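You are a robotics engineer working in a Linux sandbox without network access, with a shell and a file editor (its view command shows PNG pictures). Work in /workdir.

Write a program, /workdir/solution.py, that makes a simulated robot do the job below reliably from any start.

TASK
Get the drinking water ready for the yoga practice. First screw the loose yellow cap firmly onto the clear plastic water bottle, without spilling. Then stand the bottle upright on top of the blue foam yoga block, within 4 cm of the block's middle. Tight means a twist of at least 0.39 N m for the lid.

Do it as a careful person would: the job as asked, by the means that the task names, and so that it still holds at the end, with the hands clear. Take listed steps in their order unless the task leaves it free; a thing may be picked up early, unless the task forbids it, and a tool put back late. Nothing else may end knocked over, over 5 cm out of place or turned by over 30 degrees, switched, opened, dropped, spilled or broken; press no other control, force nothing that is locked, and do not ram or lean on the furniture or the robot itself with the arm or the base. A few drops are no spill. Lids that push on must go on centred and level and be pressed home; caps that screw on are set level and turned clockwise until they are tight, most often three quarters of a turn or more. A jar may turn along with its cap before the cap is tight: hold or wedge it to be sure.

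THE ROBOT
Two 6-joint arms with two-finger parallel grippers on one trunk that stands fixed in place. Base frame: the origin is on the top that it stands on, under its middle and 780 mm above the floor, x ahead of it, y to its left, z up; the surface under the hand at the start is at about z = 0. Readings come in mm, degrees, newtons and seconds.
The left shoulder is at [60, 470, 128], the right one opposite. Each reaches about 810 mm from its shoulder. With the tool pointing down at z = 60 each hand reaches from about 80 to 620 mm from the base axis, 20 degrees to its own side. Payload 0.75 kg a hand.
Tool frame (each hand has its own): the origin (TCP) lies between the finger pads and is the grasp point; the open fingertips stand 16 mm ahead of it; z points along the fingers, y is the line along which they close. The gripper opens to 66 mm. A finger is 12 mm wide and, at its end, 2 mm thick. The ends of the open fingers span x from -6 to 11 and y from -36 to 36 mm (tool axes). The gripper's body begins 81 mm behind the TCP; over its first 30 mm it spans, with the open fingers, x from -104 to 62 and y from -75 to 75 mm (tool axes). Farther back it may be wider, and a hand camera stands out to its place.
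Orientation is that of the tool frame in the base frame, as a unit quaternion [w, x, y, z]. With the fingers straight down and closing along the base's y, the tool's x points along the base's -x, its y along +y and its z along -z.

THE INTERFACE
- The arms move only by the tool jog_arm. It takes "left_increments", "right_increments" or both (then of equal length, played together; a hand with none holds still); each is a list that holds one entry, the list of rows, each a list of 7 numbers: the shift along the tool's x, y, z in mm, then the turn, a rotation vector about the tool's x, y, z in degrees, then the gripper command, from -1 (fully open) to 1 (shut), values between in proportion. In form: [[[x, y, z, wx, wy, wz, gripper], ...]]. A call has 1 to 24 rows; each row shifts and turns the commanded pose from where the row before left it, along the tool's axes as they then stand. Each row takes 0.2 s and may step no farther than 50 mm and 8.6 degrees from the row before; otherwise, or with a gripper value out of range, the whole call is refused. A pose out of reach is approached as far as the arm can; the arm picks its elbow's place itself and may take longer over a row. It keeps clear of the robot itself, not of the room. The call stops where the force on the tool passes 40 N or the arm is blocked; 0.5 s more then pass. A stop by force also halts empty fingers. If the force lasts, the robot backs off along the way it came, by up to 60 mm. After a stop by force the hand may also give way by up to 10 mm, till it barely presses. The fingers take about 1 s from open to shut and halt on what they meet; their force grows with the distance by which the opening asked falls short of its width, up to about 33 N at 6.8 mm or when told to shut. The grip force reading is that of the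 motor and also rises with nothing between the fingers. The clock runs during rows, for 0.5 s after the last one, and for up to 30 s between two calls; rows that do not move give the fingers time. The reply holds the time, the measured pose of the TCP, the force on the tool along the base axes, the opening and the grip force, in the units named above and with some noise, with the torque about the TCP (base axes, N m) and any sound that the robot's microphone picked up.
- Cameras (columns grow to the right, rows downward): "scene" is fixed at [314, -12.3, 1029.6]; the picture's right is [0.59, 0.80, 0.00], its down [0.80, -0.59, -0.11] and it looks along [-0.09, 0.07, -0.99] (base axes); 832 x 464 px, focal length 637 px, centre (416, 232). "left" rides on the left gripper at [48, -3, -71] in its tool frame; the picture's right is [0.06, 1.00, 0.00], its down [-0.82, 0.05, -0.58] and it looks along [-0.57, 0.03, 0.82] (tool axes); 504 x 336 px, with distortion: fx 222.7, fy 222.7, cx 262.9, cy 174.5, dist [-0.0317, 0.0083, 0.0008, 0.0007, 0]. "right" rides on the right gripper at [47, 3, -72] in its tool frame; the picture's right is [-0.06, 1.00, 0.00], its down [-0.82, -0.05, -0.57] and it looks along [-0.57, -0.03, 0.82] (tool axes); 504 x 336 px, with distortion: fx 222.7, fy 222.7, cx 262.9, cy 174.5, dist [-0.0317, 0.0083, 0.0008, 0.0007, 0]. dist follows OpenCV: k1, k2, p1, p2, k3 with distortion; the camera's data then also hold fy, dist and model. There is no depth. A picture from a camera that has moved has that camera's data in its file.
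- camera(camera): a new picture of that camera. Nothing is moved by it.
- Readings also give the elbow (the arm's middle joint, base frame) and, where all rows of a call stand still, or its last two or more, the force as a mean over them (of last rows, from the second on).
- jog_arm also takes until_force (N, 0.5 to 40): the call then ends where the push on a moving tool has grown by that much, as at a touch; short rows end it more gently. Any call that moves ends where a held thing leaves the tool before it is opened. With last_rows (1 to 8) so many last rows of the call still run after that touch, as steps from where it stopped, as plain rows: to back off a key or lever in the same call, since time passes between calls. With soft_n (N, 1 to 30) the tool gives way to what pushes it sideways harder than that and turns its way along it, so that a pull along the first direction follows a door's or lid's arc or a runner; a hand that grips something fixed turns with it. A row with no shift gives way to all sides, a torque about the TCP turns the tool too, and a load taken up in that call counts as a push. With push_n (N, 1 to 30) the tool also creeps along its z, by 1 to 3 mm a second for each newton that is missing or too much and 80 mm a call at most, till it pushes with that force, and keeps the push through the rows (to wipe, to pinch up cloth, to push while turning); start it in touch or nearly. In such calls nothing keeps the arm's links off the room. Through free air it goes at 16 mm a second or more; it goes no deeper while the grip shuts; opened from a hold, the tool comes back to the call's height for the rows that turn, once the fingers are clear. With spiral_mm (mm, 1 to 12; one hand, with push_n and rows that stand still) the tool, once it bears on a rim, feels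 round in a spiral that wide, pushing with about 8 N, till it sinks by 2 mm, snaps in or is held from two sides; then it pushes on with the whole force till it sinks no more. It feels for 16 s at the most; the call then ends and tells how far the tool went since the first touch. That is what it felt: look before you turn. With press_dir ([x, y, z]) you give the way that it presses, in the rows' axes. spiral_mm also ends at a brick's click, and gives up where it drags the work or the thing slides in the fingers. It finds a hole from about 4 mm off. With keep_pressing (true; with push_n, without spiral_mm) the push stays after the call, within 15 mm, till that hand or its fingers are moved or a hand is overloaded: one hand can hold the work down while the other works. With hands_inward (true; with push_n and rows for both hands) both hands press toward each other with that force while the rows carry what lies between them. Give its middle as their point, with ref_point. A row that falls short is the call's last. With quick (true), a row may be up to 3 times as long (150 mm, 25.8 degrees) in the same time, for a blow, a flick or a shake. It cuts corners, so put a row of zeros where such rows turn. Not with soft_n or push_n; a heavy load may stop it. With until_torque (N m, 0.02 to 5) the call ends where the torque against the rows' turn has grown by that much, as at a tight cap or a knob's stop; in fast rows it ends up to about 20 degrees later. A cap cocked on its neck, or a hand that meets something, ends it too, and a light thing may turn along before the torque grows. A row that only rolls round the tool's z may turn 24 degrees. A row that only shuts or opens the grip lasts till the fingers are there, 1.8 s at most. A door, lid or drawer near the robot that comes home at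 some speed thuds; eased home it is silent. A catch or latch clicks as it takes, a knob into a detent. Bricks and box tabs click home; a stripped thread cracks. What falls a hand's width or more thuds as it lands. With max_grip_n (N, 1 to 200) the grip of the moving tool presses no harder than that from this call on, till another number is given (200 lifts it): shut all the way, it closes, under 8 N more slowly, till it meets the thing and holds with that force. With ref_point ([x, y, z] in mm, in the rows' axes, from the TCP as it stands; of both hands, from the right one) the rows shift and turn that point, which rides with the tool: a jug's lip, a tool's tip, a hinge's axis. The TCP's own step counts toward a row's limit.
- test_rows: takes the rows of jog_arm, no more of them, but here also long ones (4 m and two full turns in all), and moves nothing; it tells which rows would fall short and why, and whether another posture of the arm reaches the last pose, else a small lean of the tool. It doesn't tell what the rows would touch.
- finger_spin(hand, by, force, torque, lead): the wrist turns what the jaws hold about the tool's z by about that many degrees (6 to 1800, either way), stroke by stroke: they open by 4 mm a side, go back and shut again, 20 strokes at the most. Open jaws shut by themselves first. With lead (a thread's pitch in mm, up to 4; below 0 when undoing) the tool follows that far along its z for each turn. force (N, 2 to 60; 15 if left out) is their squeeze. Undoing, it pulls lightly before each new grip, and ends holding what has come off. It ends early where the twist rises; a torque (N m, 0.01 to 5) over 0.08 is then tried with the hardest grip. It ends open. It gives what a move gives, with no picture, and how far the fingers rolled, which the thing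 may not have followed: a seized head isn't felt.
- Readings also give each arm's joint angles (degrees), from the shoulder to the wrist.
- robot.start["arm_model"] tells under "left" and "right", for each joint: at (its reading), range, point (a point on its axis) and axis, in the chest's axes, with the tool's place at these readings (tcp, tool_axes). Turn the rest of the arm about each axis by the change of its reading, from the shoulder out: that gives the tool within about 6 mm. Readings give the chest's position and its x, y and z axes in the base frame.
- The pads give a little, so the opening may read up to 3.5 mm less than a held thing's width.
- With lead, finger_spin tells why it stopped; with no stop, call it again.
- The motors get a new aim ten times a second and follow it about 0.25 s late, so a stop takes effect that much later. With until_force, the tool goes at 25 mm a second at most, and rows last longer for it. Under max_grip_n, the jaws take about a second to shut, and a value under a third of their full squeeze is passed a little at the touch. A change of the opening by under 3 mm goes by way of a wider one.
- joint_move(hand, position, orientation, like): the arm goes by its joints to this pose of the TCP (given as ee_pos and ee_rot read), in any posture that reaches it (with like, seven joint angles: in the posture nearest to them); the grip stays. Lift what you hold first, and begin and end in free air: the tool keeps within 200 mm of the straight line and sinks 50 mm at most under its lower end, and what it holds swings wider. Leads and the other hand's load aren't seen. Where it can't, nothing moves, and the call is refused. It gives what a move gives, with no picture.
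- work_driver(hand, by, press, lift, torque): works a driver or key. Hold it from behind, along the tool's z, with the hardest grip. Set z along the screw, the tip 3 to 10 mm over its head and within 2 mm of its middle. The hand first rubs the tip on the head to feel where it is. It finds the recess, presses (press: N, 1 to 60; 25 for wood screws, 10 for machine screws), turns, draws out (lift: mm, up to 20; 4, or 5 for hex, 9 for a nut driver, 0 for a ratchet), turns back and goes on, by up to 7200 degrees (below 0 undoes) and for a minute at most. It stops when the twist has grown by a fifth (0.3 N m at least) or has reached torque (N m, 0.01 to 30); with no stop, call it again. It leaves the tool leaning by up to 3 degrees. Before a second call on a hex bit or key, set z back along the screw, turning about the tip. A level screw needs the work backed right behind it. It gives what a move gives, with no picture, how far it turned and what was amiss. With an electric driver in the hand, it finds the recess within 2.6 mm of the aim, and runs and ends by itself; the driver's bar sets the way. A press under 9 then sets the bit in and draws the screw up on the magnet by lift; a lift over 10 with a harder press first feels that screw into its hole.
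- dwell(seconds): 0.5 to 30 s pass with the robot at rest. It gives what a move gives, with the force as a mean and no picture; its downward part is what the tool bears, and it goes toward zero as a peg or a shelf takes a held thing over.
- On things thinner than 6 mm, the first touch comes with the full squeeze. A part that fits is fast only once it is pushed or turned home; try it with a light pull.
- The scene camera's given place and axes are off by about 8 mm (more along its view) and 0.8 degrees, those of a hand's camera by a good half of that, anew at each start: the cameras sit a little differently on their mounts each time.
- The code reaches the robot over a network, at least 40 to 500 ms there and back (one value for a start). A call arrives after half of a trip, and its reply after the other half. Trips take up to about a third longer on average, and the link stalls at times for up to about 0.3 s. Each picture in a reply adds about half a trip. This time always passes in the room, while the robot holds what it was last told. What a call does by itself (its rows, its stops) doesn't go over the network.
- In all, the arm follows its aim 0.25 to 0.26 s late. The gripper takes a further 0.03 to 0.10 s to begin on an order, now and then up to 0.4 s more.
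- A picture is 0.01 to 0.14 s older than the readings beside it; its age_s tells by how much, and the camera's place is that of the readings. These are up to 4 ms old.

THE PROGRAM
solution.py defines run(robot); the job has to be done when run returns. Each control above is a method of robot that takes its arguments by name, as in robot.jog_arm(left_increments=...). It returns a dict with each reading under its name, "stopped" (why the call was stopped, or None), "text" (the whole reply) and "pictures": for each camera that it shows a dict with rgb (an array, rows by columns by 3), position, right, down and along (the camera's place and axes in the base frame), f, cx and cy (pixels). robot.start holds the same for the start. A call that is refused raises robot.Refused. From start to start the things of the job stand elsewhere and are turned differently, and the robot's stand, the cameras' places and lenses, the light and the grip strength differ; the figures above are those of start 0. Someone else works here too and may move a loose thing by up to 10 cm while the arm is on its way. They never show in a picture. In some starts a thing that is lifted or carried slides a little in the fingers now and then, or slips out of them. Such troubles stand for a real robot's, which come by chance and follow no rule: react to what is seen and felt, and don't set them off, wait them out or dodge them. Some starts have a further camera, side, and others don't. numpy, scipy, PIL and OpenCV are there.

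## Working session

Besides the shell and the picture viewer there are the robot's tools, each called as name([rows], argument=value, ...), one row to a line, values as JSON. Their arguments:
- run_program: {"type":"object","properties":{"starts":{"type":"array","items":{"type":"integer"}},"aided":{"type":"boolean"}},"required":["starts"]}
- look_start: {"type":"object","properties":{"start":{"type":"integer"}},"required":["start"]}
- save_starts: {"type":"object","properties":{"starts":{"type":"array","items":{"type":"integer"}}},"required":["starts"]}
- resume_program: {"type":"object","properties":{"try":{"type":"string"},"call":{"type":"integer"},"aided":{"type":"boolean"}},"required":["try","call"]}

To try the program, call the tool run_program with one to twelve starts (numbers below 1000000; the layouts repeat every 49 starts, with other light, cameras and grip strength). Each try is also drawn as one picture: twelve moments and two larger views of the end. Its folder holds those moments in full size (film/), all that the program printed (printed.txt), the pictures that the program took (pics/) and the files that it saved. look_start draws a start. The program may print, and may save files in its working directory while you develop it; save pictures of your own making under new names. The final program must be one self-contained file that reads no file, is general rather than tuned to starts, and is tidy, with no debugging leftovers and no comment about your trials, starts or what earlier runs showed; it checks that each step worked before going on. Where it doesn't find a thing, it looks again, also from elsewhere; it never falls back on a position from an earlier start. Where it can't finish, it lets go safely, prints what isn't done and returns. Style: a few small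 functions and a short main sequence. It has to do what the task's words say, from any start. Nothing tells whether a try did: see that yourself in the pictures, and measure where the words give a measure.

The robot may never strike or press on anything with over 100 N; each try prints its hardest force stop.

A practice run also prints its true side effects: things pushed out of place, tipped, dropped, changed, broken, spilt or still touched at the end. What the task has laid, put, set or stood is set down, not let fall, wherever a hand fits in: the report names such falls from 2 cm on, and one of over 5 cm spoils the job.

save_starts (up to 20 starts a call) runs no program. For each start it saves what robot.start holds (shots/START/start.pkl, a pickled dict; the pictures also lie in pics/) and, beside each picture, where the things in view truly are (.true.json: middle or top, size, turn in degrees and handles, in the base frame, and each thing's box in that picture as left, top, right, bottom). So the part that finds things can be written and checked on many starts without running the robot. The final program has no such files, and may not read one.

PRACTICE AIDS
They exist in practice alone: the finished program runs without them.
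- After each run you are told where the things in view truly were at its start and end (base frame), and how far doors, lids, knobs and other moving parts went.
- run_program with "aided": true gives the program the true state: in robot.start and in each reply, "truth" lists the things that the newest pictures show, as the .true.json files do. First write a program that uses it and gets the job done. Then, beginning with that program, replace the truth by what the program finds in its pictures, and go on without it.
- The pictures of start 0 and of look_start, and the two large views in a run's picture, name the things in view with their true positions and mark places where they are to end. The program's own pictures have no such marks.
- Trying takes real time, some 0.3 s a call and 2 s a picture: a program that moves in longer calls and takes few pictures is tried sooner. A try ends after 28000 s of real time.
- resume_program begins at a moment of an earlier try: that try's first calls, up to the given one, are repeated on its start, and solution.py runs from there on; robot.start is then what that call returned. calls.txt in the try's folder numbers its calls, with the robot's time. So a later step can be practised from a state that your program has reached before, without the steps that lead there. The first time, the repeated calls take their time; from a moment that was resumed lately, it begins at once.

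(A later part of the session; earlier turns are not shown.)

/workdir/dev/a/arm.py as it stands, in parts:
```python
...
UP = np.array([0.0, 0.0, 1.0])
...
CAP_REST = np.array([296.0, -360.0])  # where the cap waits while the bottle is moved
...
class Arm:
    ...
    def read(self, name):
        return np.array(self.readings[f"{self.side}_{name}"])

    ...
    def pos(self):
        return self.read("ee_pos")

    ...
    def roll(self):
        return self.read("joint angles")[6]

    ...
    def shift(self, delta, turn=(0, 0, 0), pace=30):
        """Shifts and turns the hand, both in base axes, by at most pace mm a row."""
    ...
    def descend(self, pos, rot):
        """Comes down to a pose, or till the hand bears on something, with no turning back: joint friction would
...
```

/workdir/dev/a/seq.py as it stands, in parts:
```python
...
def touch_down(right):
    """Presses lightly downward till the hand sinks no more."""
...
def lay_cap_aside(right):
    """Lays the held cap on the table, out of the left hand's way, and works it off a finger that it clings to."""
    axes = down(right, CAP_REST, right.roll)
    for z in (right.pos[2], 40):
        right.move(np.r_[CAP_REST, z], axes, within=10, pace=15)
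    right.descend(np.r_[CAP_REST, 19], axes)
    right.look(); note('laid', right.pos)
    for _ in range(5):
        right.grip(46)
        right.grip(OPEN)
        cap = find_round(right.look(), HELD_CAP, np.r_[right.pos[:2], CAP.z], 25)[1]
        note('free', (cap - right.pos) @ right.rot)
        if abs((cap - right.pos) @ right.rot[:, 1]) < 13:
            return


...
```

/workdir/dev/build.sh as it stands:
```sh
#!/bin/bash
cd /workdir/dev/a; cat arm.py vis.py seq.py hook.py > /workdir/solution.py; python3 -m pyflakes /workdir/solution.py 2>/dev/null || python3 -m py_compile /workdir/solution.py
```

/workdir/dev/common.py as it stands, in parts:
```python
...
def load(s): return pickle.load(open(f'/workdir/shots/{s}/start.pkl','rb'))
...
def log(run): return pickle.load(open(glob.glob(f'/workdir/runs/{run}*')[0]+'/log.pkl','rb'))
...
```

```bash
cd /workdir; for s in 229149 376051; do echo == $s; grep -v " height \| survey " runs/045_start$s/notes.txt | cut -c1-230 | tail -n 52 | head -60; done
```

```text
== 229149
10 cap 0.94 [ 303.6 -155.7    6.5] [ 271.7 -137.2  170.9] | B [453 -96 107] 0/106 C [ 280 -150    7] 0/-90
16 cap 0.82 [ 302.6 -161.1    6.5] [ 303.9 -154.4  171.8] | B [453 -96 107] 0/106 C [ 280 -150    7] 0/-90
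19 cap 0.56 [ 291.3 -153.4    6.5] [ 303.3 -162.6   60.9] | B [453 -96 107] 0/106 C [ 280 -150    7] 0/-90
19 lean [7.1 0.2 0. ] | B [453 -96 107] 0/106 C [ 280 -150    7] 0/-90
23 cap 0.73 [ 284.2 -143.9    6.5] [ 283.1 -150.8   51.4] | B [453 -96 107] 0/106 C [ 280 -150    7] 0/-90
26 cap 0.56 [ 285.1 -143.2    6.5] [ 280.1 -144.    40.6] | B [453 -96 107] 0/106 C [ 280 -150    7] 0/-90
31 touch [ 283.1 -145.    15.3] [ 0.8  2.5 10.2] | B [453 -96 107] 0/106 C [ 280 -150    7] 0/-90
34 capgrip [ 285.3 -143.5   40.2] 29.90 | B [453 -96 107] 0/106 C [ 282 -148   31] 1/-90
41 laid [ 295.6 -359.7   19.1] | B [453 -96 107] 0/106 C [ 291 -361    8] 2/-134
44 free [-1.4 -2.3 11.4] | B [453 -96 107] 0/106 C [ 291 -361    7] 0/-134
52 ring 150.00 0.98 [467.1 -83.6 184.7] lean -2.70 rel [ 10.4  15.5 164. ] | B [453 -96 107] 0/106 C [ 291 -361    7] 0/-134
55 ring 70 0.91 [463.9 -83.2 185.4] lean -0.60 rel [ 0.7 -1.3 65.9] | B [453 -96 107] 0/106 C [ 291 -361    7] 0/-134
60 ring 35 0.96 [463.8 -84.7 185.8] lean -0.30 rel [-0.7 -0.6 34.6] | B [453 -96 107] 0/106 C [ 291 -361    7] 0/-134
63 ring 0 1.00 [464.  -86.6 185.7] lean -0.60 rel [ 0.8 -1.1  2.2] | B [453 -96 107] 0/106 C [ 291 -361    7] 0/-134
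64 spot [-120  -35] | B [453 -96 107] 0/106 C [ 291 -361    7] 0/-134
105 down [ 343.2 -121.8  186.3] 9.50 | B [ 332 -133  107] 2/94 C [ 291 -361    7] 0/-134
110 ring 35 0.98 [ 346.4 -127.4  185.9] lean -0.00 rel [-0.1  0.5 42.7] | B [ 333 -136  107] 0/94 C [ 291 -361    7] 0/-134
118 ring 35 0.98 [ 345.1 -125.6  184.9] lean -1.20 rel [-1.9 -1.  33.3] | B [ 333 -136  107] 0/94 C [ 291 -361    7] 0/-134
121 ring 0 0.99 [ 345.2 -127.3  184.8] lean 0.00 rel [-0.6 -0.4  0.4] | B [ 333 -136  107] 0/94 C [ 291 -361    7] 0/-134
122 spot [0 0] | B [ 333 -136  107] 0/94 C [ 291 -361    7] 0/-134
131 steady [ 346.1 -126.7  144.4] 52.90 [-1.6  3.7  9.8] | B [ 333 -136  107] 0/94 C [ 291 -361    7] 0/-134
137 cap 0.93 [ 296.5 -363.7    6.5] [ 295.2 -360.1  168.8] | B [ 333 -136  107] 0/94 C [ 291 -361    7] 0/-134
140 cap 0.83 [ 294.7 -360.7    6.5] [ 296.2 -364.4   60.1] | B [ 333 -136  107] 0/94 C [ 291 -361    7] 0/-134
140 lean [8.9 0.4 0. ] | B [ 333 -136  107] 0/94 C [ 291 -361    7] 0/-134
144 cap 0.82 [ 295.1 -358.9    6.5] [ 292.6 -361.7   49.8] | B [ 333 -136  107] 0/94 C [ 291 -361    7] 0/-134
147 cap 0.72 [ 295.1 -359.3    6.5] [ 294.9 -360.3   40.2] | B [ 333 -136  107] 0/94 C [ 291 -361    7] 0/-134
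152 touch [ 294.7 -361.6   18.6] [ 1.4  2.1 11.9] | B [ 333 -136  107] 0/94 C [ 291 -361    7] 0/-134
155 capgrip [ 295.6 -360.2   40.1] 30.40 | B [ 333 -136  107] 0/94 C [ 290 -358   28] 1/-136
158 held 1.00 [ 0.  -3.9 19.9] | B [ 333 -136  107] 0/94 C [ 291 -359   49] 4/141
158 FAILED the cap has slid in the fingers | B [ 333 -136  107] 0/94 C [ 291 -359   49] 4/141
   ! 165 jog_arm stopped in row 2 (right hand): the force on the tool passed its limit at 40 N (the readings are from after the stop); the commanded pose is now the measured one
165 FAILED stopped in row 2 (right hand): the force on the tool passed its limit at 40 N (the readings are from after the stop); the commanded pose is now the measured one | B [ 333 -136  107] 0/94 C [ 294 -363    7] 0/129
   ! 172 jog_arm stopped in row 2 (right hand): the force on the tool passed its limit at 40 N (the readings are from after the stop); the commanded pose is now the measured one
172 FAILED stopped in row 2 (right hand): the force on the tool passed its limit at 40 N (the readings are from after the stop); the commanded pose is now the measured one | B [ 333 -136  107] 0/94 C [ 294 -363    7] 0/113
   ! 179 jog_arm stopped in row 2 (right hand): the force on the tool passed its limit at 40 N (the readings are from after the stop); the commanded pose is now the measured one
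179 FAILED stopped in row 2 (right hand): the force on the tool passed its limit at 40 N (the readings are from after the stop); the commanded pose is now the measured one | B [ 333 -136  107] 0/94 C [ 292 -364    7] 0/97
180 down [ 346.  -126.8  144.5] 0.00 | B [ 333 -136  107] 0/94 C [ 292 -364    7] 0/97
   ! 190 jog_arm stopped in row 4 (right hand): the held thing left the tool; the commanded pose is now the measured one
190 FAILED stopped in row 4 (right hand): the held thing left the tool; the commanded pose is now the measured one | B [ 333 -136  107] 0/94 C [ 472 -381   16] 89/-25
208 FAILED the cap was not found | B [ 333 -136  107] 0/94 C [ 472 -381   16] 89/-25
226 FAILED the cap was not found | B [ 333 -136  107] 0/94 C [ 472 -381   16] 89/-25
244 FAILED the cap was not found | B [ 333 -136  107] 0/94 C [ 472 -381   16] 89/-25
262 FAILED the cap was not found | B [ 333 -136  107] 0/94 C [ 472 -381   16] 89/-25
280 FAILED the cap was not found | B [ 333 -136  107] 0/94 C [ 472 -381   16] 89/-25
298 FAILED the cap was not found | B [ 333 -136  107] 0/94 C [ 472 -381   16] 89/-25
== 376051
261 cap 0.67 [ 292.  -363.6    6.5] [ 296.1 -359.2  172.7] | B [ 333 -131  107] 0/94 C [ 289 -363    7] 180/73
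263 cap 0.82 [ 293.2 -362.7    6.5] [ 292.1 -363.3   62.8] | B [ 333 -131  107] 0/94 C [ 289 -363    7] 180/73
263 lean [ 8.8 -0.   0. ] | B [ 333 -131  107] 0/94 C [ 289 -363    7] 180/73
267 cap 0.81 [ 293.3 -363.3    6.5] [ 292.2 -366.4   48.9] | B [ 333 -131  107] 0/94 C [ 289 -363    7] 180/73
270 cap 0.74 [ 292.7 -363.1    6.5] [ 292.9 -365.5   40.8] | B [ 333 -131  107] 0/94 C [ 289 -363    7] 180/73
275 touch [ 292.3 -365.3   19. ] [-3.  -1.1 11.8] | B [ 333 -131  107] 0/94 C [ 289 -363    7] 180/73
278 capgrip [ 293.2 -364.4   40.8] 30.20 | B [ 333 -131  107] 0/94 C [ 288 -361   29] 179/72
281 held 1.00 [ 3.3 -3.5  7.7] | B [ 333 -131  107] 0/94 C [ 289 -362   55] 176/-13
283 held 1.00 [ 3.  -3.5 10.2] | B [ 333 -131  107] 0/94 C [ 291 -360  276] 176/-10
287 neck 0.94 [ 335.6 -121.7  201. ] [ 305.4 -132.6  280.5] | B [ 333 -132  107] 0/93 C [ 305 -136  268] 171/19
290 held 0.95 [ 2.9 -4.7 16.3] | B [ 333 -132  107] 0/93 C [ 329 -127  249] 173/19
290 pair 0.90 [ 6.5 -3.5 10.3] [  9.    3.7 -54.2] | B [ 333 -132  107] 0/93 C [ 329 -127  249] 173/19
292 held 0.96 [ 3.2 -4.1 15.3] | B [ 333 -132  107] 0/93 C [ 328 -130  233] 174/19
292 pair 0.96 [ 6.2 -3.  10.2] [  4.1   2.9 -38.8] | B [ 333 -132  107] 0/93 C [ 328 -130  233] 174/19
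294 held 0.93 [ 2.9 -4.1 15.8] | B [ 333 -132  107] 0/93 C [ 324 -133  227] 173/18
297 held 0.96 [ 2.9 -4.2 16.1] | B [ 333 -132  107] 0/93 C [ 325 -134  220] 173/18
297 pair 1.00 [ 6.3 -3.  10.5] [ -3.6   2.9 -19.2] | B [ 333 -132  107] 0/93 C [ 325 -134  220] 173/18
297 slide 5 [ 6.9 -0.8] 0.00 [ 6.7 13.3 11.3] | B [ 333 -132  107] 0/93 C [ 325 -134  220] 173/18
299 held 0.96 [ 3.1 -3.9 16.3] | B [ 334 -131  107] 0/93 C [ 327 -134  220] 172/18
299 pair 1.00 [ 6.5 -2.7 10.6] [ -2.9   3.  -19.3] | B [ 334 -131  107] 0/93 C [ 327 -134  220] 172/18
299 slide 5 [ 6.2 -0.9] 0.20 [0.4 4.2 9.9] | B [ 334 -131  107] 0/93 C [ 327 -134  220] 172/18
301 held 0.94 [ 3.5 -4.4 15.4] | B [ 334 -131  107] 0/93 C [ 329 -133  220] 172/17
301 pair 0.98 [ 6.3 -3.4 10.6] [ -1.2   2.9 -19.3] | B [ 334 -131  107] 0/93 C [ 329 -133  220] 172/17
301 slide 5 [ 4.7 -0.9] 0.40 [-2.8  2.2 11.9] | B [ 334 -131  107] 0/93 C [ 329 -133  220] 172/17
303 held 0.97 [ 3.1 -3.9 15.8] | B [ 334 -131  107] 0/93 C [ 330 -133  220] 172/17
303 pair 1.00 [ 6.2 -2.9 10.6] [  0.2   2.8 -19.1] | B [ 334 -131  107] 0/93 C [ 330 -133  220] 172/17
303 slide 5 [ 3.4 -0.9] 0.50 [ -9.3 -10.5   5.6] | B [ 334 -131  107] 0/93 C [ 330 -133  220] 172/17
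305 held 0.91 [ 3.  -4.3 16.4] | B [ 335 -131  107] 1/93 C [ 334 -131  221] 173/17
305 pair 0.82 [ 6.4 -3.2 10.8] [  2.7   2.1 -19.2] | B [ 335 -131  107] 1/93 C [ 334 -131  221] 173/17
305 slide 5 [ 1.3 -0.2] 1.00 [-9.1 -8.7 12.1] | B [ 335 -131  107] 1/93 C [ 334 -131  221] 173/17
307 held 0.95 [ 3.  -3.9 14.7] | B [ 335 -131  107] 1/94 C [ 336 -130  220] 177/17
307 pair 0.52 [ 5.6 -3.1 10.6] [  3.    2.  -18.4] | B [ 335 -131  107] 1/94 C [ 336 -130  220] 177/17
307 slide 5 [-0.8 -0.1] 0.20 [-10.6 -10.8  10.1] | B [ 335 -131  107] 1/94 C [ 336 -130  220] 177/17
309 held 0.89 [ 5.1 -3.3 13.3] | B [ 335 -131  107] 1/94 C [ 338 -129  220] 179/17
309 pair 0.39 [ 6.6 -2.8 10.9] [ -4.2   0.3 -19.7] | B [ 335 -131  107] 1/94 C [ 338 -129  220] 179/17
309 slide 5 [-4.  -0.3] -0.10 [-13.2 -12.3   9. ] | B [ 335 -131  107] 1/94 C [ 338 -129  220] 179/17
311 held 0.93 [ 3.1 -3.8 13.7] | B [ 336 -130  107] 1/94 C [ 341 -128  220] 179/17
311 pair 0.36 [ 5.  -3.1 10.5] [ -3.6  -0.7 -19.3] | B [ 336 -130  107] 1/94 C [ 341 -128  220] 179/17
311 slide 5 [-5.9  0.3] -0.50 [-12.4 -12.3   9.8] | B [ 336 -130  107] 1/94 C [ 341 -128  220] 179/17
313 held 0.95 [ 3.4 -3.8 13.7] | B [ 336 -130  107] 1/94 C [ 344 -126  220] 179/17
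313 pair 0.08 [ 5.3 -3.2 10.6] [ 29.9  -3.8 -12.6] | B [ 336 -130  107] 1/94 C [ 344 -126  220] 179/17
313 slide 5 [-9.3  0.5] -0.30 [-13.2 -12.8  10.4] | B [ 336 -130  107] 1/94 C [ 344 -126  220] 179/17
315 seated [ 345.1 -124.8  234.7] 29.60 5 -1.40 [-12.1 -11.5   9.6] | B [ 335 -131  107] 1/94 C [ 344 -127  220] 175/18
315 FAILED the cap does not go onto the neck | B [ 335 -131  107] 1/94 C [ 344 -127  220] 175/18
   ! 321 jog_arm stopped in row 2 (right hand): the held thing left the tool; the commanded pose is now the measured one
321 FAILED stopped in row 2 (right hand): the held thing left the tool; the commanded pose is now the measured one | B [ 334 -131  107] 0/93 C [ 290 -375    7] 177/-16
327 down [ 347.4 -123.2  145.6] -1.10 | B [ 334 -131  107] 0/93 C [ 289 -377    7] 179/-16
344 FAILED the cap was not found | B [ 334 -131  107] 0/93 C [ 289 -377    7] 179/-16
362 FAILED the cap was not found | B [ 334 -131  107] 0/93 C [ 289 -377    7] 179/-16
380 FAILED the cap was not found | B [ 334 -131  107] 0/93 C [ 289 -377    7] 179/-16
398 FAILED the cap was not found | B [ 334 -131  107] 0/93 C [ 289 -377    7] 179/-16
416 FAILED the cap was not found | B [ 334 -131  107] 0/93 C [ 289 -377    7] 179/-16
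```

View /workdir/runs/045_start229149/film.png

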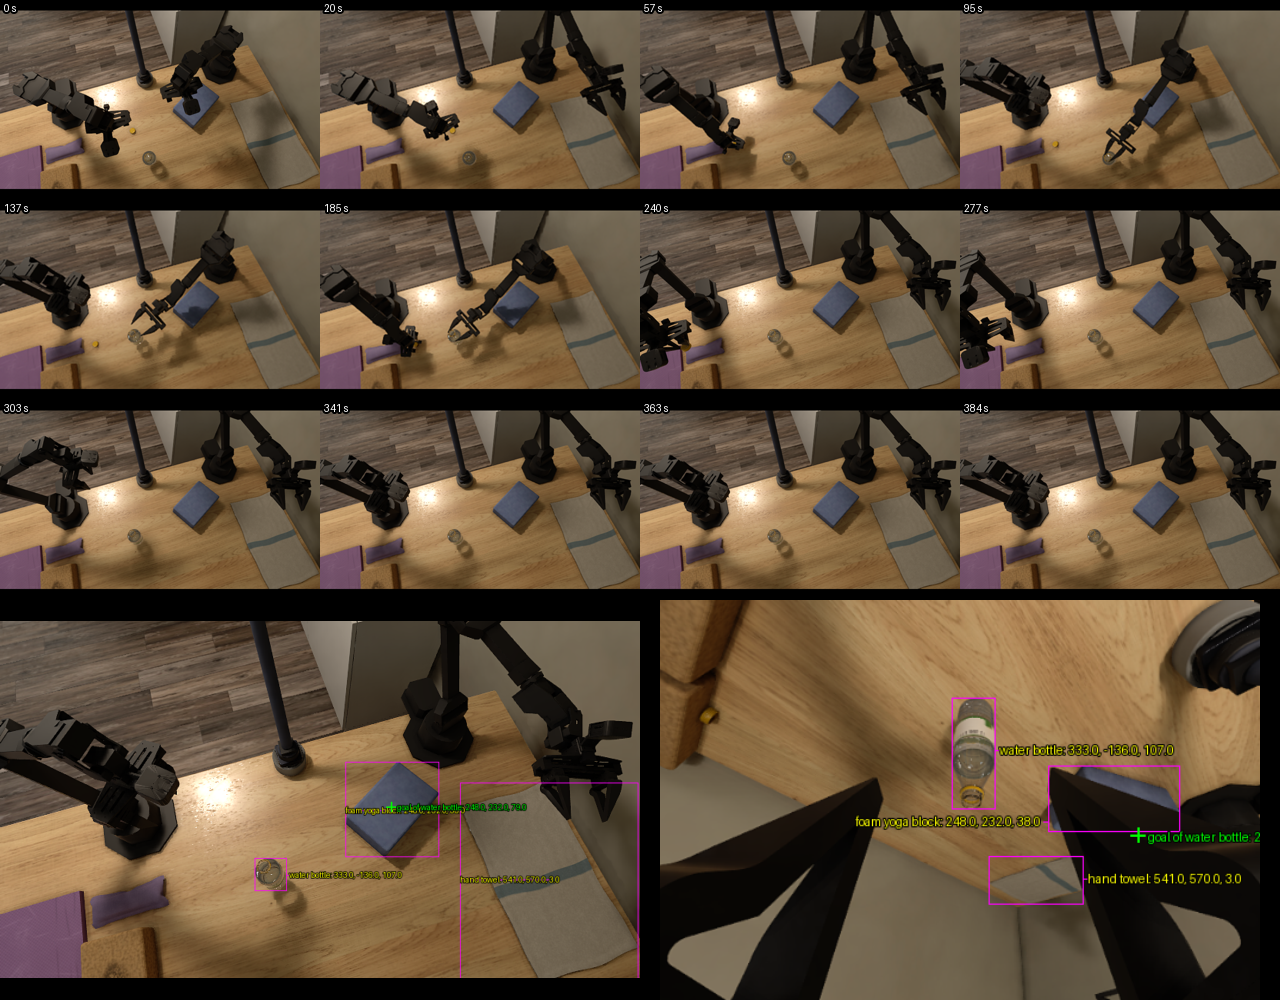

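```bash
cd /workdir/dev; cat tr.py; python3 tr.py 045_start229149 right 150 191 | cut -c1-210
```

```text
import sys
from common import *
np.set_printoptions(precision=0,suppress=True,linewidth=250)
L=log(sys.argv[1]); h=sys.argv[2]
for e in L[int(sys.argv[3]):int(sys.argv[4])+1]:
    t=e['truth']; r=e['read']; k=e['kw'].get(h+'_increments')
    g=lambda n:'%s %s%s'%(np.array(t[n]['centre']),t[n]['tilt'],'' if t[n]['n']==e['n'] else '*')
    print(e['n'],np.array(k[0]).sum(0)[:3] if k else e['kw'].get('camera','-'),np.array(r[h+'_ee_pos']),'w',r[h+'_width'],'F',np.array(r[h+'_contact_force']),'B',g('water bottle'),'C',g('lid'),str({a:b for a,b in e['extra'].items() if 'sound' in a or a=='stopped'} or '')[:90])
150 [ 1. -1.  3.] [ 295. -361.   24.] w 49.8 F [2. 4. 6.] B [ 333. -136.  107.] 0 C [ 291. -361.    7.] 0 
151 [0. 0. 0.] [ 295. -362.   19.] w 50.4 F [ 1.  3. 14.] B [ 333. -136.  107.] 0 C [ 291. -361.    7.] 0 
152 [0. 0. 0.] [ 295. -362.   19.] w 50.4 F [ 1.  2. 12.] B [ 333. -136.  107.] 0 C [ 291. -361.    7.] 0 
153 [0. 0. 0.] [ 288. -360.   18.] w 30.5 F [-11.   2.  18.] B [ 333. -136.  107.] 0 C [ 283. -358.    7.] 0 
154 [ -1.   8. -22.] [ 296. -364.   30.] w 30.4 F [-1. -2. -8.] B [ 333. -136.  107.] 0 C [ 290. -363.   18.] 1 
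155 [  4.  -1. -10.] [ 296. -360.   40.] w 30.4 F [ 0.  0. -9.] B [ 333. -136.  107.] 0 C [ 290. -358.   28.] 1 
156 [0. 0. 0.] [ 296. -359.   42.] w 30.4 F [ 2.  0. -5.] B [ 333. -136.  107.] 0 C [ 294. -360.   24.] 5 
157 [  1.   4. -27.] [ 295. -359.   67.] w 30.4 F [-1. -1. -8.] B [ 333. -136.  107.] 0 C [ 291. -359.   48.] 4 
158 right [ 295. -359.   67.] w 30.4 F [-1. -1. -8.] B [ 333. -136.  107.] 0 C [ 291. -359.   49.] 4 
159 [1. 1. 0.] [ 297. -359.   69.] w 30.4 F [ 3.  4. -4.] B [ 333. -136.  107.] 0 C [ 292. -360.   50.] 5 
160 [-3. -3. 29.] [ 301. -359.   50.] w 30.4 F [2. 0. 6.] B [ 333. -136.  107.] 0 C [ 299. -361.   31.] 7 
161 [-6.  2.  9.] [ 296. -361.   39.] w 30.4 F [2. 1. 7.] B [ 333. -136.  107.] 0 C [ 293. -363.   20.] 6 
162 [-1. -1.  7.] [ 295. -359.   32.] w 30.4 F [2. 2. 7.] B [ 333. -136.  107.] 0 C [ 292. -362.   14.] 6 
163 [ 0. -0.  7.] [ 296. -359.   26.] w 30.4 F [ 0. -0. 13.] B [ 333. -136.  107.] 0 C [ 293. -362.    8.] 6 
164 [-0.  0.  7.] [ 297. -359.   24.] w 30.5 F [-4.  2. 31.] B [ 333. -136.  107.] 0 C [ 294. -363.    7.] 0 
165 [-1.  1.  5.] [ 297. -359.   24.] w 30.4 F [-1. -1.  3.] B [ 333. -136.  107.] 0 C [ 294. -363.    7.] 0 {'stopped': 'stopped in row 2 (right hand): the force on the tool passed its limit at 40 N
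166 [-1.  1.  0.] [ 294. -361.   26.] w 30.4 F [-9. -5. -2.] B [ 333. -136.  107.] 0 C [ 290. -364.    8.] 2 
167 [  3.   0. -14.] [ 294. -362.   33.] w 30.4 F [-0. -2. -8.] B [ 333. -136.  107.] 0 C [ 289. -365.   15.] 2 
168 [-0. -3.  7.] [ 301. -358.   32.] w 30.4 F [8. 3. 3.] B [ 333. -136.  107.] 0 C [ 297. -362.   14.] 1 
169 [-4.  4.  7.] [ 297. -358.   27.] w 30.4 F [-1.  0.  4.] B [ 333. -136.  107.] 0 C [ 293. -362.    9.] 1 
170 [-1.  1.  7.] [ 296. -359.   24.] w 30.4 F [-4.  2. 17.] B [ 333. -136.  107.] 0 C [ 292. -363.    7.] 1 
171 [0. 1. 6.] [ 296. -359.   24.] w 30.4 F [-14.  -2.  30.] B [ 333. -136.  107.] 0 C [ 293. -363.    7.] 0 
172 [-0.  1.  5.] [ 298. -358.   24.] w 30.4 F [-1. -0.  1.] B [ 333. -136.  107.] 0 C [ 294. -363.    7.] 0 {'stopped': 'stopped in row 2 (right hand): the force on the tool passed its limit at 40 N
173 [-0.  2.  0.] [ 294. -361.   24.] w 30.4 F [-9. -6.  1.] B [ 333. -136.  107.] 0 C [ 289. -364.    7.] 2 
174 [  3.  -1. -16.] [ 293. -362.   34.] w 30.4 F [-0. -2. -9.] B [ 333. -136.  107.] 0 C [ 288. -365.   16.] 2 
175 [-0. -3.  7.] [ 301. -358.   33.] w 30.4 F [7. 4. 2.] B [ 333. -136.  107.] 0 C [ 297. -362.   16.] 1 
176 [-2.  5.  7.] [ 296. -360.   28.] w 30.4 F [4. 4. 3.] B [ 333. -136.  107.] 0 C [ 292. -364.   10.] 1 
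177 [-1.  0.  7.] [ 295. -360.   24.] w 30.4 F [-5. -2. 14.] B [ 333. -136.  107.] 0 C [ 291. -365.    7.] 0 
178 [-0. -1.  5.] [ 296. -360.   24.] w 30.4 F [-15.  -8.  31.] B [ 333. -136.  107.] 0 C [ 291. -365.    7.] 0 
179 [-0. -0.  5.] [ 296. -360.   24.] w 30.4 F [-1.  0.  4.] B [ 333. -136.  107.] 0 C [ 292. -364.    7.] 0 {'stopped': 'stopped in row 2 (right hand): the force on the tool passed its limit at 40 N
180 left [ 296. -360.   24.] w 30.4 F [-1.  0.  4.] B [ 333. -136.  107.] 0 C [ 292. -364.    7.] 0 
181 - [ 296. -360.   24.] w 30.4 F [0. 0. 1.] B [ 333. -136.  107.] 0 C [ 292. -364.    7.] 0 
182 - [ 296. -360.   24.] w 30.4 F [0. 0. 1.] B [ 333. -136.  107.] 0 C [ 292. -364.    7.] 0 
183 - [ 296. -360.   24.] w 30.4 F [0. 0. 2.] B [ 333. -136.  107.] 0 C [ 292. -364.    7.] 0 
184 - [ 296. -360.   24.] w 30.4 F [-1.  0.  1.] B [ 333. -136.  107.] 0 C [ 292. -364.    7.] 0 
185 - [ 297. -360.   24.] w 30.4 F [-0.  0.  1.] B [ 333. -136.  107.] 0 C [ 292. -364.    7.] 0 
186 scene [ 297. -360.   24.] w 30.4 F [-0.  0.  1.] B [ 333. -136.  107.] 0 C [ 292. -364.    7.] 0 
187 [  57.  -35. -351.] [ 314. -425.  378.] w 30.2 F [ -8.   1. -12.] B [ 333. -136.  107.] 0 C [ 312. -418.  360.] 14 
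188 [-2. -0. -1.] [ 321. -424.  380.] w 30.1 F [ 9.  2. 12.] B [ 333. -136.  107.] 0 C [ 321. -420.  354.] 19 
189 scene [ 321. -424.  380.] w 30.1 F [ 9.  2. 12.] B [ 333. -136.  107.] 0 C [ 321. -420.  354.] 19 
190 [ 13. 262. -44.] [ 279. -382.  380.] w 0.0 F [ -7.  -4. -11.] B [ 333. -136.  107.] 0 C [ 472. -381.   16.] 89 {'stopped': 'stopped in row 4 (right hand): the held thing left the tool; the commanded po
191 [0. 0. 0.] [ 281. -382.  381.] w 50.0 F [ -6.  -4. -10.] B [ 333. -136.  107.] 0 C [ 472. -381.   16.] 89* 
```

```bash
cd /workdir/dev; grep -n "FAILED\|capgrip\|laid\| held \|  ! " ../runs/045_start376051/notes.txt | head -24 | cut -c1-60,100-260 ; python3 tr.py 045_start376051 right 314 323 | cut -c1-210; python3 summ.py 045 | cut -c1-260
```

```text
11:30 capgrip [ 286.1 -142.6   40.1] 30.30 | B [453 -96 107]
12:37 laid [ 295.1 -359.8   17.2] | B [453 -96 107] 0/106 C 
13:   ! 39 jog_arm stopped in row 1 (right hand): the force he readings are from after the stop); the commanded pose is now the measured one
52:148 capgrip [ 285.1 -372.7   39.8] 31.30 | B [ 333 -131  
53:151 held 0.99 [ 1.1 -4.4 19.2] | B [ 333 -131  107] 0/93 
54:151 FAILED the cap has slid in the fingers | B [ 333 -131
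55:   ! 158 jog_arm stopped in row 2 (right hand): the forcethe readings are from after the stop); the commanded pose is now the measured one
56:158 FAILED stopped in row 2 (right hand): the force on thadings are from after the stop); the commanded pose is now the measured one | B [ 334 -131  107] 0/93 C [ 295 -363    7] 0/128
57:   ! 165 jog_arm stopped in row 2 (right hand): the forcethe readings are from after the stop); the commanded pose is now the measured one
58:165 FAILED stopped in row 2 (right hand): the force on thadings are from after the stop); the commanded pose is now the measured one | B [ 334 -131  107] 0/93 C [ 294 -364    7] 0/111
59:   ! 172 jog_arm stopped in row 1 (right hand): the forcethe readings are from after the stop); the commanded pose is now the measured one
60:172 FAILED stopped in row 1 (right hand): the force on thadings are from after the stop); the commanded pose is now the measured one | B [ 333 -131  107] 0/93 C [ 293 -366    7] 0/94
64:   ! 183 jog_arm stopped in row 5 (right hand): the held  is now the measured one
65:183 FAILED stopped in row 5 (right hand): the held thing w the measured one | B [ 333 -131  107] 0/93 C [ 321 -420  356] 19/-20
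78:222 capgrip [   8.4 -115.3   39.9] 30.70 | B [ 333 -131  
79:229 laid [ 295.6 -358.4   18.7] | B [ 333 -131  107] 0/93
95:278 capgrip [ 293.2 -364.4   40.8] 30.20 | B [ 333 -131  
96:281 held 1.00 [ 3.3 -3.5  7.7] | B [ 333 -131  107] 0/94 
97:283 held 1.00 [ 3.  -3.5 10.2] | B [ 333 -131  107] 0/94 
99:290 held 0.95 [ 2.9 -4.7 16.3] | B [ 333 -132  107] 0/93 
101:292 held 0.96 [ 3.2 -4.1 15.3] | B [ 333 -132  107] 0/93
103:294 held 0.93 [ 2.9 -4.1 15.8] | B [ 333 -132  107] 0/93
104:297 held 0.96 [ 2.9 -4.2 16.1] | B [ 333 -132  107] 0/93
107:299 held 0.96 [ 3.1 -3.9 16.3] | B [ 334 -131  107] 0/93
314 [-3.  0.  0.] [ 345. -125.  235.] w 29.6 F [-12. -12.  10.] B [ 335. -131.  107.] 1 C [ 344. -127.  220.] 175 
315 right [ 345. -125.  235.] w 29.6 F [-12. -12.  10.] B [ 335. -131.  107.] 1 C [ 344. -127.  220.] 175 
316 [  0.   0. -64.] [ 340. -122.  277.] w 29.6 F [-11. -17. -12.] B [ 334. -131.  107.] 0 C [ 340. -125.  262.] 173 
317 [-79. 226.  21.] [ 300. -357.  274.] w 29.5 F [8. 6. 4.] B [ 334. -131.  107.] 0 C [ 297. -354.  250.] 169 
318 [-21. -27. 232.] [ 296. -360.   46.] w 29.5 F [2. 0. 7.] B [ 334. -131.  107.] 0 C [ 293. -362.   23.] 171 
319 [-1. -1.  7.] [ 296. -360.   38.] w 29.5 F [3. 0. 6.] B [ 334. -131.  107.] 0 C [ 293. -363.   15.] 171 
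320 [-1. -1.  7.] [ 296. -359.   32.] w 29.5 F [-0.  2.  9.] B [ 334. -131.  107.] 0 C [ 293. -362.    9.] 172 
321 [-1.  0.  7.] [ 296. -360.   25.] w 1.8 F [-2. -1.  1.] B [ 334. -131.  107.] 0 C [ 290. -375.    7.] 177 {'stopped': 'stopped in row 2 (right hand): the held thing left the tool; the commanded po
322 [0. 0. 0.] [ 296. -360.   25.] w 49.2 F [ 2. -1. -0.] B [ 334. -131.  107.] 0 C [ 289. -377.    7.] 179 
323 [  22.   36. -272.] [ 295. -362.  297.] w 49.2 F [ -7.  -3. -10.] B [ 334. -131.  107.] 0* C [ 289. -377.    7.] 179* 
045_start71 off 9 z 183 cap 103 maxtilt 4 twist 0.65@274 free 0.11 n6 | ring 0.88 head 0.88 cap 0.69 neck 0.89 ht 0.67 views 8,5 held 5 slides 5 end [10.  5.] 320 
045_start127402 off 11 z 183 cap 103 maxtilt 5 twist 0.62@266 free 0.02 n6 | ring 0.88 head 0.86 cap 0.71 neck 0.97 ht 0.64 views 9,5 held 3 slides 4 SLIP[(98, 'r')] end [-4. -4.] 356 
045_start145788 off 27 z 183 cap 103 maxtilt 7 twist 0.58@273 free 0.03 n9 | ring 0.88 head 0.92 cap 0.71 neck 0.98 ht 0.65 views 9,8 held 2 slides 4 SLIP[(80, 'l'), (124, 'l'), (157, 'l'), (208, 'l')] end [-17. -15.] 502 
045_start157312 off 18 z 183 cap 103 maxtilt 7 twist 0.58@276 free 0.01 n9 | ring 0.87 head 0.92 cap 0.70 neck 0.97 ht 0.64 views 9,5 held 5 slides 5 SLIP[(310, 'l')] end [ 12. -13.] 397 
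045_start165207 off 3 z 183 cap 103 maxtilt 10 twist 0.62@266 free 0.07 n7 | ring 0.92 head 0.90 cap 0.50 neck 0.82 ht 0.55 views 6,8 held 3 slides 4 end [3. 1.] 382 
045_start229149 off 378 z 107 cap -91 maxtilt 3 | ring 0.91 head - cap 0.56 neck - ht 0.82 views 50,0 305 [(158, 'the cap has slid in the fingers'), (165, 'stopped in row 2 (right hand): the force'), (172, 'stopped in row 2 (right hand): the force'), (179, 'st
045_start345381 off 6 z 183 cap 103 maxtilt 4 twist 0.55@273 free 0.01 n9 | ring 0.86 head 0.84 cap 0.61 neck 0.86 ht 0.79 views 6,13 held 3 slides 4 end [-10.  -7.] 408 
045_start376051 off 373 z 107 cap -100 maxtilt 3 | ring 0.89 head - cap 0.56 neck 0.94 ht 0.90 views 51,0 held 5 slides 9 SLIP[(148, 'r')] 423 [(151, 'the cap has slid in the fingers'), (158, 'stopped in row 2 (right hand): the force'), (165, 'stopped in row 2
045_start532947 off 10 z 183 cap 103 maxtilt 4 twist 0.63@269 free 0.06 n7 | ring 0.90 head 0.88 cap 0.62 neck 0.85 ht 0.66 views 6,5 held 3 slides 5 end [8. 1.] 309 
045_start869906 off 4 z 183 cap 103 maxtilt 9 twist 0.67@270 free 0.08 n7 | ring 0.84 head 0.80 cap 0.70 neck 0.82 ht 0.68 views 6,8 held 2 slides 4 SLIP[(32, 'r')] end [1. 0.] 380 
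045_start950326 off 7 z 183 cap 103 maxtilt 2 twist 0.74@269 free -0.01 n7 | ring 0.84 head 0.90 cap 0.55 neck 0.85 ht 0.63 views 5,5 held 3 slides 4 end [-1.  7.] 267 
045_start960754 off 20 z 183 cap 103 maxtilt 3 twist 0.64@266 free 0.04 n7 | ring 0.82 head 0.91 cap 0.52 neck 0.80 ht 0.59 views 6,5 held 4 slides 4 end [-10.  15.] 300 
```

```bash
cd /workdir/dev; cat > t39.py <<'E'
import glob,pickle,numpy as np,sys
from scipy.spatial.transform import Rotation
np.set_printoptions(precision=1,suppress=True,linewidth=220)
import collections
res=collections.defaultdict(list); tot=collections.Counter()
for path in sorted(glob.glob('/workdir/runs/0[2-4]*_start*')):
    try: L=pickle.load(open(path+'/log.pkl','rb'))
    except Exception: continue
    st=int(path.split('start')[1].split('_')[0]) if path.split('start')[1].split('_')[0].isdigit() else -1
    prev=None; ev=[]; any_=False; t0=None
    for e in L:
        T=e['truth'].get('lid'); r=e['read']
        if not T or T['n']!=e['n']: continue
        any_=True
        w=r['right_width']; pos=np.array(r['right_ee_pos']); R=Rotation.from_quat(np.roll(r['right_ee_rot'],-1)).as_matrix()
        rel=(np.array(T['centre'])-pos)
        held=27<w<34 and np.linalg.norm(rel)<40 and T['centre'][2]>10
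        d=rel@R[:,2]
        if held and prev is None: t0=r['t']
        if held and prev is not None and d-prev>3.5 : ev.append((e['n'],round(r['t']-t0),int(pos[2]),round(prev),round(d)))
        if prev is not None and w<20: ev.append((e['n'],round(r['t']-t0),int(pos[2]),'OUT'))
        prev=d if held else None
    if any_:
        tot[st%49]+=1
        if ev: res[st%49].append((path[14:],ev))
for l in sorted(res):
    print(l,tot[l],len(res[l]))
    for x in res[l][:7]: print('    ',x)
print(sum(tot.values()),len(tot))
E
python3 t39.py | cut -c1-220
```

```text
9 6 1
     ('022_start9', [(226, 193, 262, -3, 11)])
11 5 1
     ('022_start11', [(391, 246, 206, 'OUT')])
13 4 1
     ('022_start13', [(160, 73, 267, 'OUT')])
25 6 3
     ('044_start229149', [(140, 7, 291, 12, 16)])
     ('045_start229149', [(156, 5, 42, 11, 18), (188, 1, 380, 18, 25), (190, 4, 380, 'OUT')])
     ('045_start376051', [(149, 4, 42, 12, 17), (181, 1, 379, 18, 22), (288, 16, 262, 12, 16), (317, 57, 274, 15, 23)])
122 40
```

```bash
cd /workdir/dev; cat > t40.py <<'E'
import glob,pickle,numpy as np,sys
np.set_printoptions(precision=1,suppress=True,linewidth=220)
rows=[]
for path in sorted([r for i in '036,037,041,044,045'.split(',') for r in glob.glob(f'/workdir/runs/{i}_*')]):
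    L=pickle.load(open(path+'/log.pkl','rb')); st=int(path.split('start')[1]); lean=None
    for e in L:
        for t,a in e.get('notes',[]):
            if t=='lean': lean=np.array(a[0])
            if t=='touch': tz=a[0][2]
            if t=='capgrip' and 'lid' in e['truth']:
                C=e['truth']['lid']; rows.append((round(a[0][2]-C['centre'][2],1),path[14:17],st,st%49,round(tz,1),float(a[1]),C['tilt'],None if lean is None else lean[:2].round(1).tolist(),round(e['read']['right_finger_force'])))
rows.sort(key=lambda r:-r[0]); print(len(rows),np.percentile([r[0] for r in rows],[0,10,50,90,100]))
for r in rows[:22]: print(r)
print('layout25'); 
for r in rows:
    if r[3]==25: print(r)
E
python3 t40.py | cut -c1-220; grep -c . /dev/null; ls -d ../runs/* | awk -F'start' '$2%49==25'
```

```text
120 [ 7.2  8.9  9.8 12.  13.3]
(np.float64(13.3), '037', 989281, 20, np.float64(19.2), 30.6, 1, [-8.1, -1.1], 31)
(np.float64(13.3), '044', 950326, 20, np.float64(20.1), 30.5, 1, [-7.6, -1.2], 33)
(np.float64(13.3), '045', 950326, 20, np.float64(20.1), 30.6, 0, [-7.6, -1.3], 33)
(np.float64(12.8), '044', 69, 20, np.float64(19.6), 30.6, 0, [-8.0, -0.4], 33)
(np.float64(12.8), '045', 376051, 25, np.float64(19.8), 31.3, 1, [8.8, -0.0], 0)
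(np.float64(12.5), '036', 881268, 3, np.float64(19.0), 30.4, 1, [-4.7, 1.0], 33)
(np.float64(12.4), '037', 399353, 3, np.float64(19.3), 30.6, 0, [-4.5, 0.9], 29)
(np.float64(12.3), '037', 989281, 20, np.float64(18.3), 30.1, 0, [-8.1, -1.1], 31)
(np.float64(12.3), '044', 229149, 25, np.float64(18.7), 31.1, 1, [8.8, -0.0], 0)
(np.float64(12.3), '044', 69, 20, np.float64(18.9), 30.3, 1, [-8.0, -0.4], 33)
(np.float64(12.1), '045', 229149, 25, np.float64(18.6), 30.4, 1, [8.9, 0.4], 32)
(np.float64(12.0), '044', 989281, 20, np.float64(19.3), 30.5, 0, [-8.4, -0.6], 31)
(np.float64(12.0), '044', 989281, 20, np.float64(18.8), 29.9, 0, [-8.4, -0.6], 31)
(np.float64(11.9), '044', 950326, 20, np.float64(18.6), 30.2, 1, [-7.6, -1.2], 33)
(np.float64(11.9), '045', 950326, 20, np.float64(18.4), 30.3, 0, [-7.6, -1.3], 33)
(np.float64(11.8), '044', 229149, 25, np.float64(18.2), 29.9, 0, [8.8, -0.0], 33)
(np.float64(11.8), '045', 376051, 25, np.float64(19.0), 30.2, 179, [8.8, -0.0], 33)
(np.float64(11.6), '036', 376051, 25, np.float64(18.8), 30.3, 1, [8.6, -0.1], 33)
(np.float64(11.4), '036', 881268, 3, np.float64(17.2), 30.5, 1, [-4.7, 1.0], 33)
(np.float64(11.3), '044', 376051, 25, np.float64(18.9), 31.1, 2, [9.1, 0.5], 0)
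(np.float64(11.0), '041', 97091, 22, np.float64(17.6), 30.4, 1, [-2.4, -1.6], 26)
(np.float64(10.9), '041', 58726, 24, np.float64(17.2), 29.8, 0, [2.4, 2.0], 33)
layout25
(np.float64(12.8), '045', 376051, 25, np.float64(19.8), 31.3, 1, [8.8, -0.0], 0)
(np.float64(12.3), '044', 229149, 25, np.float64(18.7), 31.1, 1, [8.8, -0.0], 0)
(np.float64(12.1), '045', 229149, 25, np.float64(18.6), 30.4, 1, [8.9, 0.4], 32)
(np.float64(11.8), '044', 229149, 25, np.float64(18.2), 29.9, 0, [8.8, -0.0], 33)
(np.float64(11.8), '045', 376051, 25, np.float64(19.0), 30.2, 179, [8.8, -0.0], 33)
(np.float64(11.6), '036', 376051, 25, np.float64(18.8), 30.3, 1, [8.6, -0.1], 33)
(np.float64(11.3), '044', 376051, 25, np.float64(18.9), 31.1, 2, [9.1, 0.5], 0)
(np.float64(9.2), '045', 229149, 25, np.float64(15.3), 29.9, 1, [8.9, 0.4], 33)
(np.float64(8.9), '044', 376051, 25, np.float64(15.0), 30.3, 1, [9.1, 0.5], 33)
(np.float64(8.1), '036', 376051, 25, np.float64(15.1), 30.1, 1, [8.6, -0.1], 33)
(np.float64(8.1), '045', 376051, 25, np.float64(14.9), 30.3, 1, [8.8, -0.0], 33)
(np.float64(8.0), '044', 229149, 25, np.float64(15.1), 30.1, 1, [8.8, -0.0], 33)
(np.float64(8.0), '044', 229149, 25, np.float64(15.0), 30.1, 2, [8.8, -0.0], 33)
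(np.float64(7.9), '045', 376051, 25, np.float64(15.7), 30.7, 179, [8.8, -0.0], 33)
0
../runs/015_start25
../runs/026_start25
../runs/036_start376051
../runs/040_start229149
../runs/044_start229149
../runs/044_start376051
../runs/045_start229149
../runs/045_start376051
```

```bash
cd /workdir/dev; grep -h -B1 "  ! " ../runs/04[0145]_*/notes.txt | grep -A1 -v "  ! \|FAILED\|^--" | grep -B1 "passed its" | cut -c1-110 | head -40; grep -n "  ! " ../runs/045_start950326/notes.txt | cut -c1-60
```

```text
133 touch [ 294.1 -360.9   16.2] [ 0.9 -0.4  7.9] | B  C 
   ! 134 jog_arm stopped in row 1 (right hand): the force on the tool passed its limit at 40 N (the readings a
--
41 laid [ 294.9 -359.9   18.9] | B [349 117 107] 0/-50 C [ 295 -355    8] 1/-115
   ! 43 jog_arm stopped in row 1 (right hand): the force on the tool passed its limit at 42 N (the readings ar
--
161 touch [ 297.8 -357.4   17. ] [3.9 1.5 8.1] | B [ 303 -115  107] 0/-86 C [ 293 -354    7] 0/-129
   ! 162 jog_arm stopped in row 1 (right hand): the force on the tool passed its limit at 40 N (the readings a
--
36 laid [ 296.  -359.9   19.3] | B [ 163 -142  107] 0/-162 C [ 296 -360    7] 0/-107
   ! 38 jog_arm stopped in row 1 (right hand): the force on the tool passed its limit at 56 N (the readings ar
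--
37 laid [ 295.1 -359.8   17.2] | B [453 -96 107] 0/106 C [ 290 -361    7] 2/-134
   ! 39 jog_arm stopped in row 1 (right hand): the force on the tool passed its limit at 43 N (the readings ar
--
36 laid [ 295.8 -359.1   19.4] | B [ 163 -142  107] 0/-162 C [ 296 -359    7] 1/-107
   ! 38 jog_arm stopped in row 1 (right hand): the force on the tool passed its limit at 56 N (the readings ar
13:   ! 38 jog_arm stopped in row 1 (right hand): the force 
70:   ! 150 jog_arm {'left hand out of reach, approached as 
```

```bash
cd /workdir/dev; python3 tr.py 045_start950326 right 30 44 | cut -c1-190; python3 tr.py 045_start532947 right 30 44 | cut -c1-190; python3 - <<'E'
from common import *
L=log('045_start950326'); print(L[38]['kw']); print(L[38]['text'][:900]); print(L[37]['kw']); print(L[37]['text'][:600])
E
```

```text
30 [-127.   14.  -15.] [ 298. -354.   42.] w 30.6 F [-1.  0. -5.] B [ 163. -142.  107.] 0 C [ 298. -355.   29.] 0 
31 [-6. -3.  6.] [ 298. -359.   38.] w 30.6 F [7. 4. 2.] B [ 163. -142.  107.] 0 C [ 299. -360.   25.] 1 
32 [-1. -2.  7.] [ 297. -361.   33.] w 30.6 F [3. 2. 3.] B [ 163. -142.  107.] 0 C [ 297. -361.   21.] 1 
33 [ 0. -1.  7.] [ 297. -361.   28.] w 30.6 F [ 2. -1.  6.] B [ 163. -142.  107.] 0 C [ 298. -361.   16.] 1 
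34 [ 1. -1.  7.] [ 296. -360.   21.] w 30.6 F [ 3. -0.  6.] B [ 163. -142.  107.] 0 C [ 296. -360.    8.] 1 
35 [-0.  0.  2.] [ 296. -359.   19.] w 30.6 F [ 2.  1. 13.] B [ 163. -142.  107.] 0 C [ 296. -359.    7.] 1 
36 right [ 296. -359.   19.] w 30.6 F [ 2.  1. 13.] B [ 163. -142.  107.] 0 C [ 296. -359.    7.] 1 
37 [0. 0. 0.] [ 292. -361.   19.] w 42.7 F [-8. -5. 21.] B [ 163. -142.  107.] 0 C [ 296. -359.    7.] 0 
38 [0. 0. 0.] [ 285. -363.   20.] w 49.8 F [-6. -1.  1.] B [ 163. -142.  107.] 0 C [ 293. -360.    7.] 0 {'stopped': 'stopped in row 1 (right hand): the force on the tool passed its limit at
39 [0. 0. 0.] [ 286. -363.   20.] w 65.3 F [-3. -2.  3.] B [ 163. -142.  107.] 0 C [ 293. -360.    7.] 0 
40 right [ 286. -363.   20.] w 65.3 F [-3. -2.  3.] B [ 163. -142.  107.] 0 C [ 293. -360.    7.] 0 
41 [0. 0. 0.] [ 286. -363.   20.] w 65.3 F [-4. -2.  3.] B [ 163. -142.  107.] 0 C [ 293. -360.    7.] 0 
42 [  33.  -23. -277.] [ 285. -363.  299.] w 65.7 F [-8. -4. -8.] B [ 163. -142.  107.] 0 C [ 293. -360.    7.] 0 
43 [0. 0. 0.] [ 285. -363.  300.] w 65.7 F [ -8.  -4. -10.] B [ 163. -142.  107.] 0 C [ 293. -360.    7.] 0 
44 [0. 0. 0.] [ 286. -362.  300.] w 65.7 F [-6. -1. -5.] B [ 163. -142.  107.] 0 C [ 293. -360.    7.] 0 
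30 [  1.   5. -24.] [ 282. -265.   28.] w 30.1 F [-1. -2. -9.] B [329. -76. 107.] 0 C [ 277. -254.   18.] 1 
31 [  5.   1. -13.] [ 284. -260.   39.] w 30.1 F [-1.  0. -9.] B [329. -76. 107.] 0 C [ 280. -248.   30.] 1 
32 [-94.  33.   7.] [ 300. -353.   43.] w 30.1 F [11.  6. -2.] B [329. -76. 107.] 0 C [ 299. -344.   34.] 1 
33 [-7. -1.  7.] [ 296. -362.   36.] w 30.1 F [11.  5. -2.] B [329. -76. 107.] 0 C [ 295. -352.   27.] 1 
34 [ 2. -1.  7.] [ 297. -360.   36.] w 30.1 F [ 2. -0.  6.] B [329. -76. 107.] 0 C [ 297. -350.   26.] 2 
35 [-0. -1.  7.] [ 296. -360.   28.] w 30.1 F [1. 1. 5.] B [329. -76. 107.] 0 C [ 296. -350.   19.] 1 
36 [ 0. -0.  7.] [ 296. -359.   22.] w 30.1 F [4. 1. 6.] B [329. -76. 107.] 0 C [ 296. -350.   13.] 1 
37 [-0.  0.  4.] [ 296. -359.   19.] w 30.1 F [2. 3. 7.] B [329. -76. 107.] 0 C [ 296. -350.    9.] 1 
38 right [ 296. -359.   19.] w 30.1 F [2. 3. 7.] B [329. -76. 107.] 0 C [ 296. -350.    9.] 1 
39 [0. 0. 0.] [ 296. -360.   18.] w 46.0 F [0. 2. 5.] B [329. -76. 107.] 0 C [ 295. -351.    7.] 0 
40 [0. 0. 0.] [ 295. -360.   18.] w 66.2 F [1. 1. 5.] B [329. -76. 107.] 0 C [ 295. -351.    7.] 0 
41 right [ 295. -360.   18.] w 66.2 F [1. 1. 5.] B [329. -76. 107.] 0 C [ 295. -351.    7.] 0 
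42 [0. 0. 0.] [ 295. -361.   18.] w 66.2 F [-0.  1.  4.] B [329. -76. 107.] 0 C [ 295. -351.    7.] 0 
43 [ -21.    3. -281.] [ 293. -361.  293.] w 66.2 F [ -8.  -2. -10.] B [329. -76. 107.] 0 C [ 295. -351.    7.] 0 
44 [0. 0. 0.] [ 293. -361.  295.] w 66.2 F [ -8.  -3. -10.] B [329. -76. 107.] 0 C [ 295. -351.    7.] 0 
{'right_increments': [[[0.0, 0.0, 0.0, 0.0, 0.0, 0.0, -1.0], [0.0, 0.0, 0.0, 0.0, 0.0, 0.0, -1.0]]]}
t: 49.2
left_ee_pos: [462.5, 470.0, 370.8]
left_ee_rot: [0.697, 0.003, 0.717, 0.0]
left_contact_force: [3.2, 0.6, 0.9]
left_mean force: [2.59, -0.77, -0.82]
left_moment: [-0.01, 0.0, 0.01]
left_width: 66.1
left_finger_force: 0.0
left_joint angles: [-0.1, -29.1, 0.0, 127.3, -2.1, -6.6, 1.7]
left_elbow: [-33.6, 470.3, 419.6]
right_ee_pos: [285.3, -363.2, 20.5]
right_ee_rot: [-0.074, 0.581, 0.811, 0.001]
right_contact_force: [-5.7, -0.9, 1.1]
right_mean force: [-11.75, -6.48, 24.27]
right_moment: [-0.13, 0.1, 0.09]
right_width: 49.8
right_finger_force: 0.0
right_joint angles: [19.8, -1.5, 0.0, 136.3, 9.2, 50.3, 84.8]
right_elbow: [109.1, -451.8, 430.4]
right joints allow a turn about the tool's z of: [90.0, -260.0]
chest position: [-0.0, 0.1, 128.1]
chest axes: [[1.0, 0.0001, 0.0], [-0.0001, 1.0, 0.0], [0.0, 0.0, 1.0]]
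head pan, tilt: [0.6, 60.8]
stops so far: 1, the hardest at 56 N
stopped
{'right_increments': [[[0.0, 0.0, 0.0, 0.0, 0.0, 0.0, -0.39393939393939403], [0.0, 0.0, 0.0, 0.0, 0.0, 0.0, -0.39393939393939403]]]}
t: 48.1
left_ee_pos: [462.6, 469.9, 370.8]
left_ee_rot: [0.697, 0.002, 0.717, 0.001]
left_contact_force: [2.7, -0.4, -0.4]
left_mean force: [2.55, -0.54, -0.55]
left_moment: [0.02, 0.02, -0.02]
left_width: 66.1
left_finger_force: 0.0
left_joint angles: [-0.1, -29.1, 0.0, 127.3, -2.1, -6.6, 1.7]
left_elbow: [-33.6, 470.3, 419.6]
right_ee_pos: [291.6, -360.6, 19.4]
right_ee_rot: [-0.072, 0.589, 0.805, 0.008]
right_contact_force: [-7.5, -4.7, 21.2]
right_mean force: [-5.95, -3.77, 19.43]
right_moment: [0.15, -0.53, -0.17]
right_width: 42.7
right_finger_force: 0.1
right_joint angles: [19.5, -0.7, 
```

```bash
cd /workdir/dev; python3 - <<'E'
s=open('a/seq.py').read()
s=s.replace('''    right.descend(np.r_[CAP_REST, 19], axes)
''','''    right.descend(np.r_[CAP_REST, 30], axes)
    touch_down(right)
    right.shift(9 * UP)
''')
open('a/seq.py','w').write(s)
E
./build.sh
```

```text
(no output)
```

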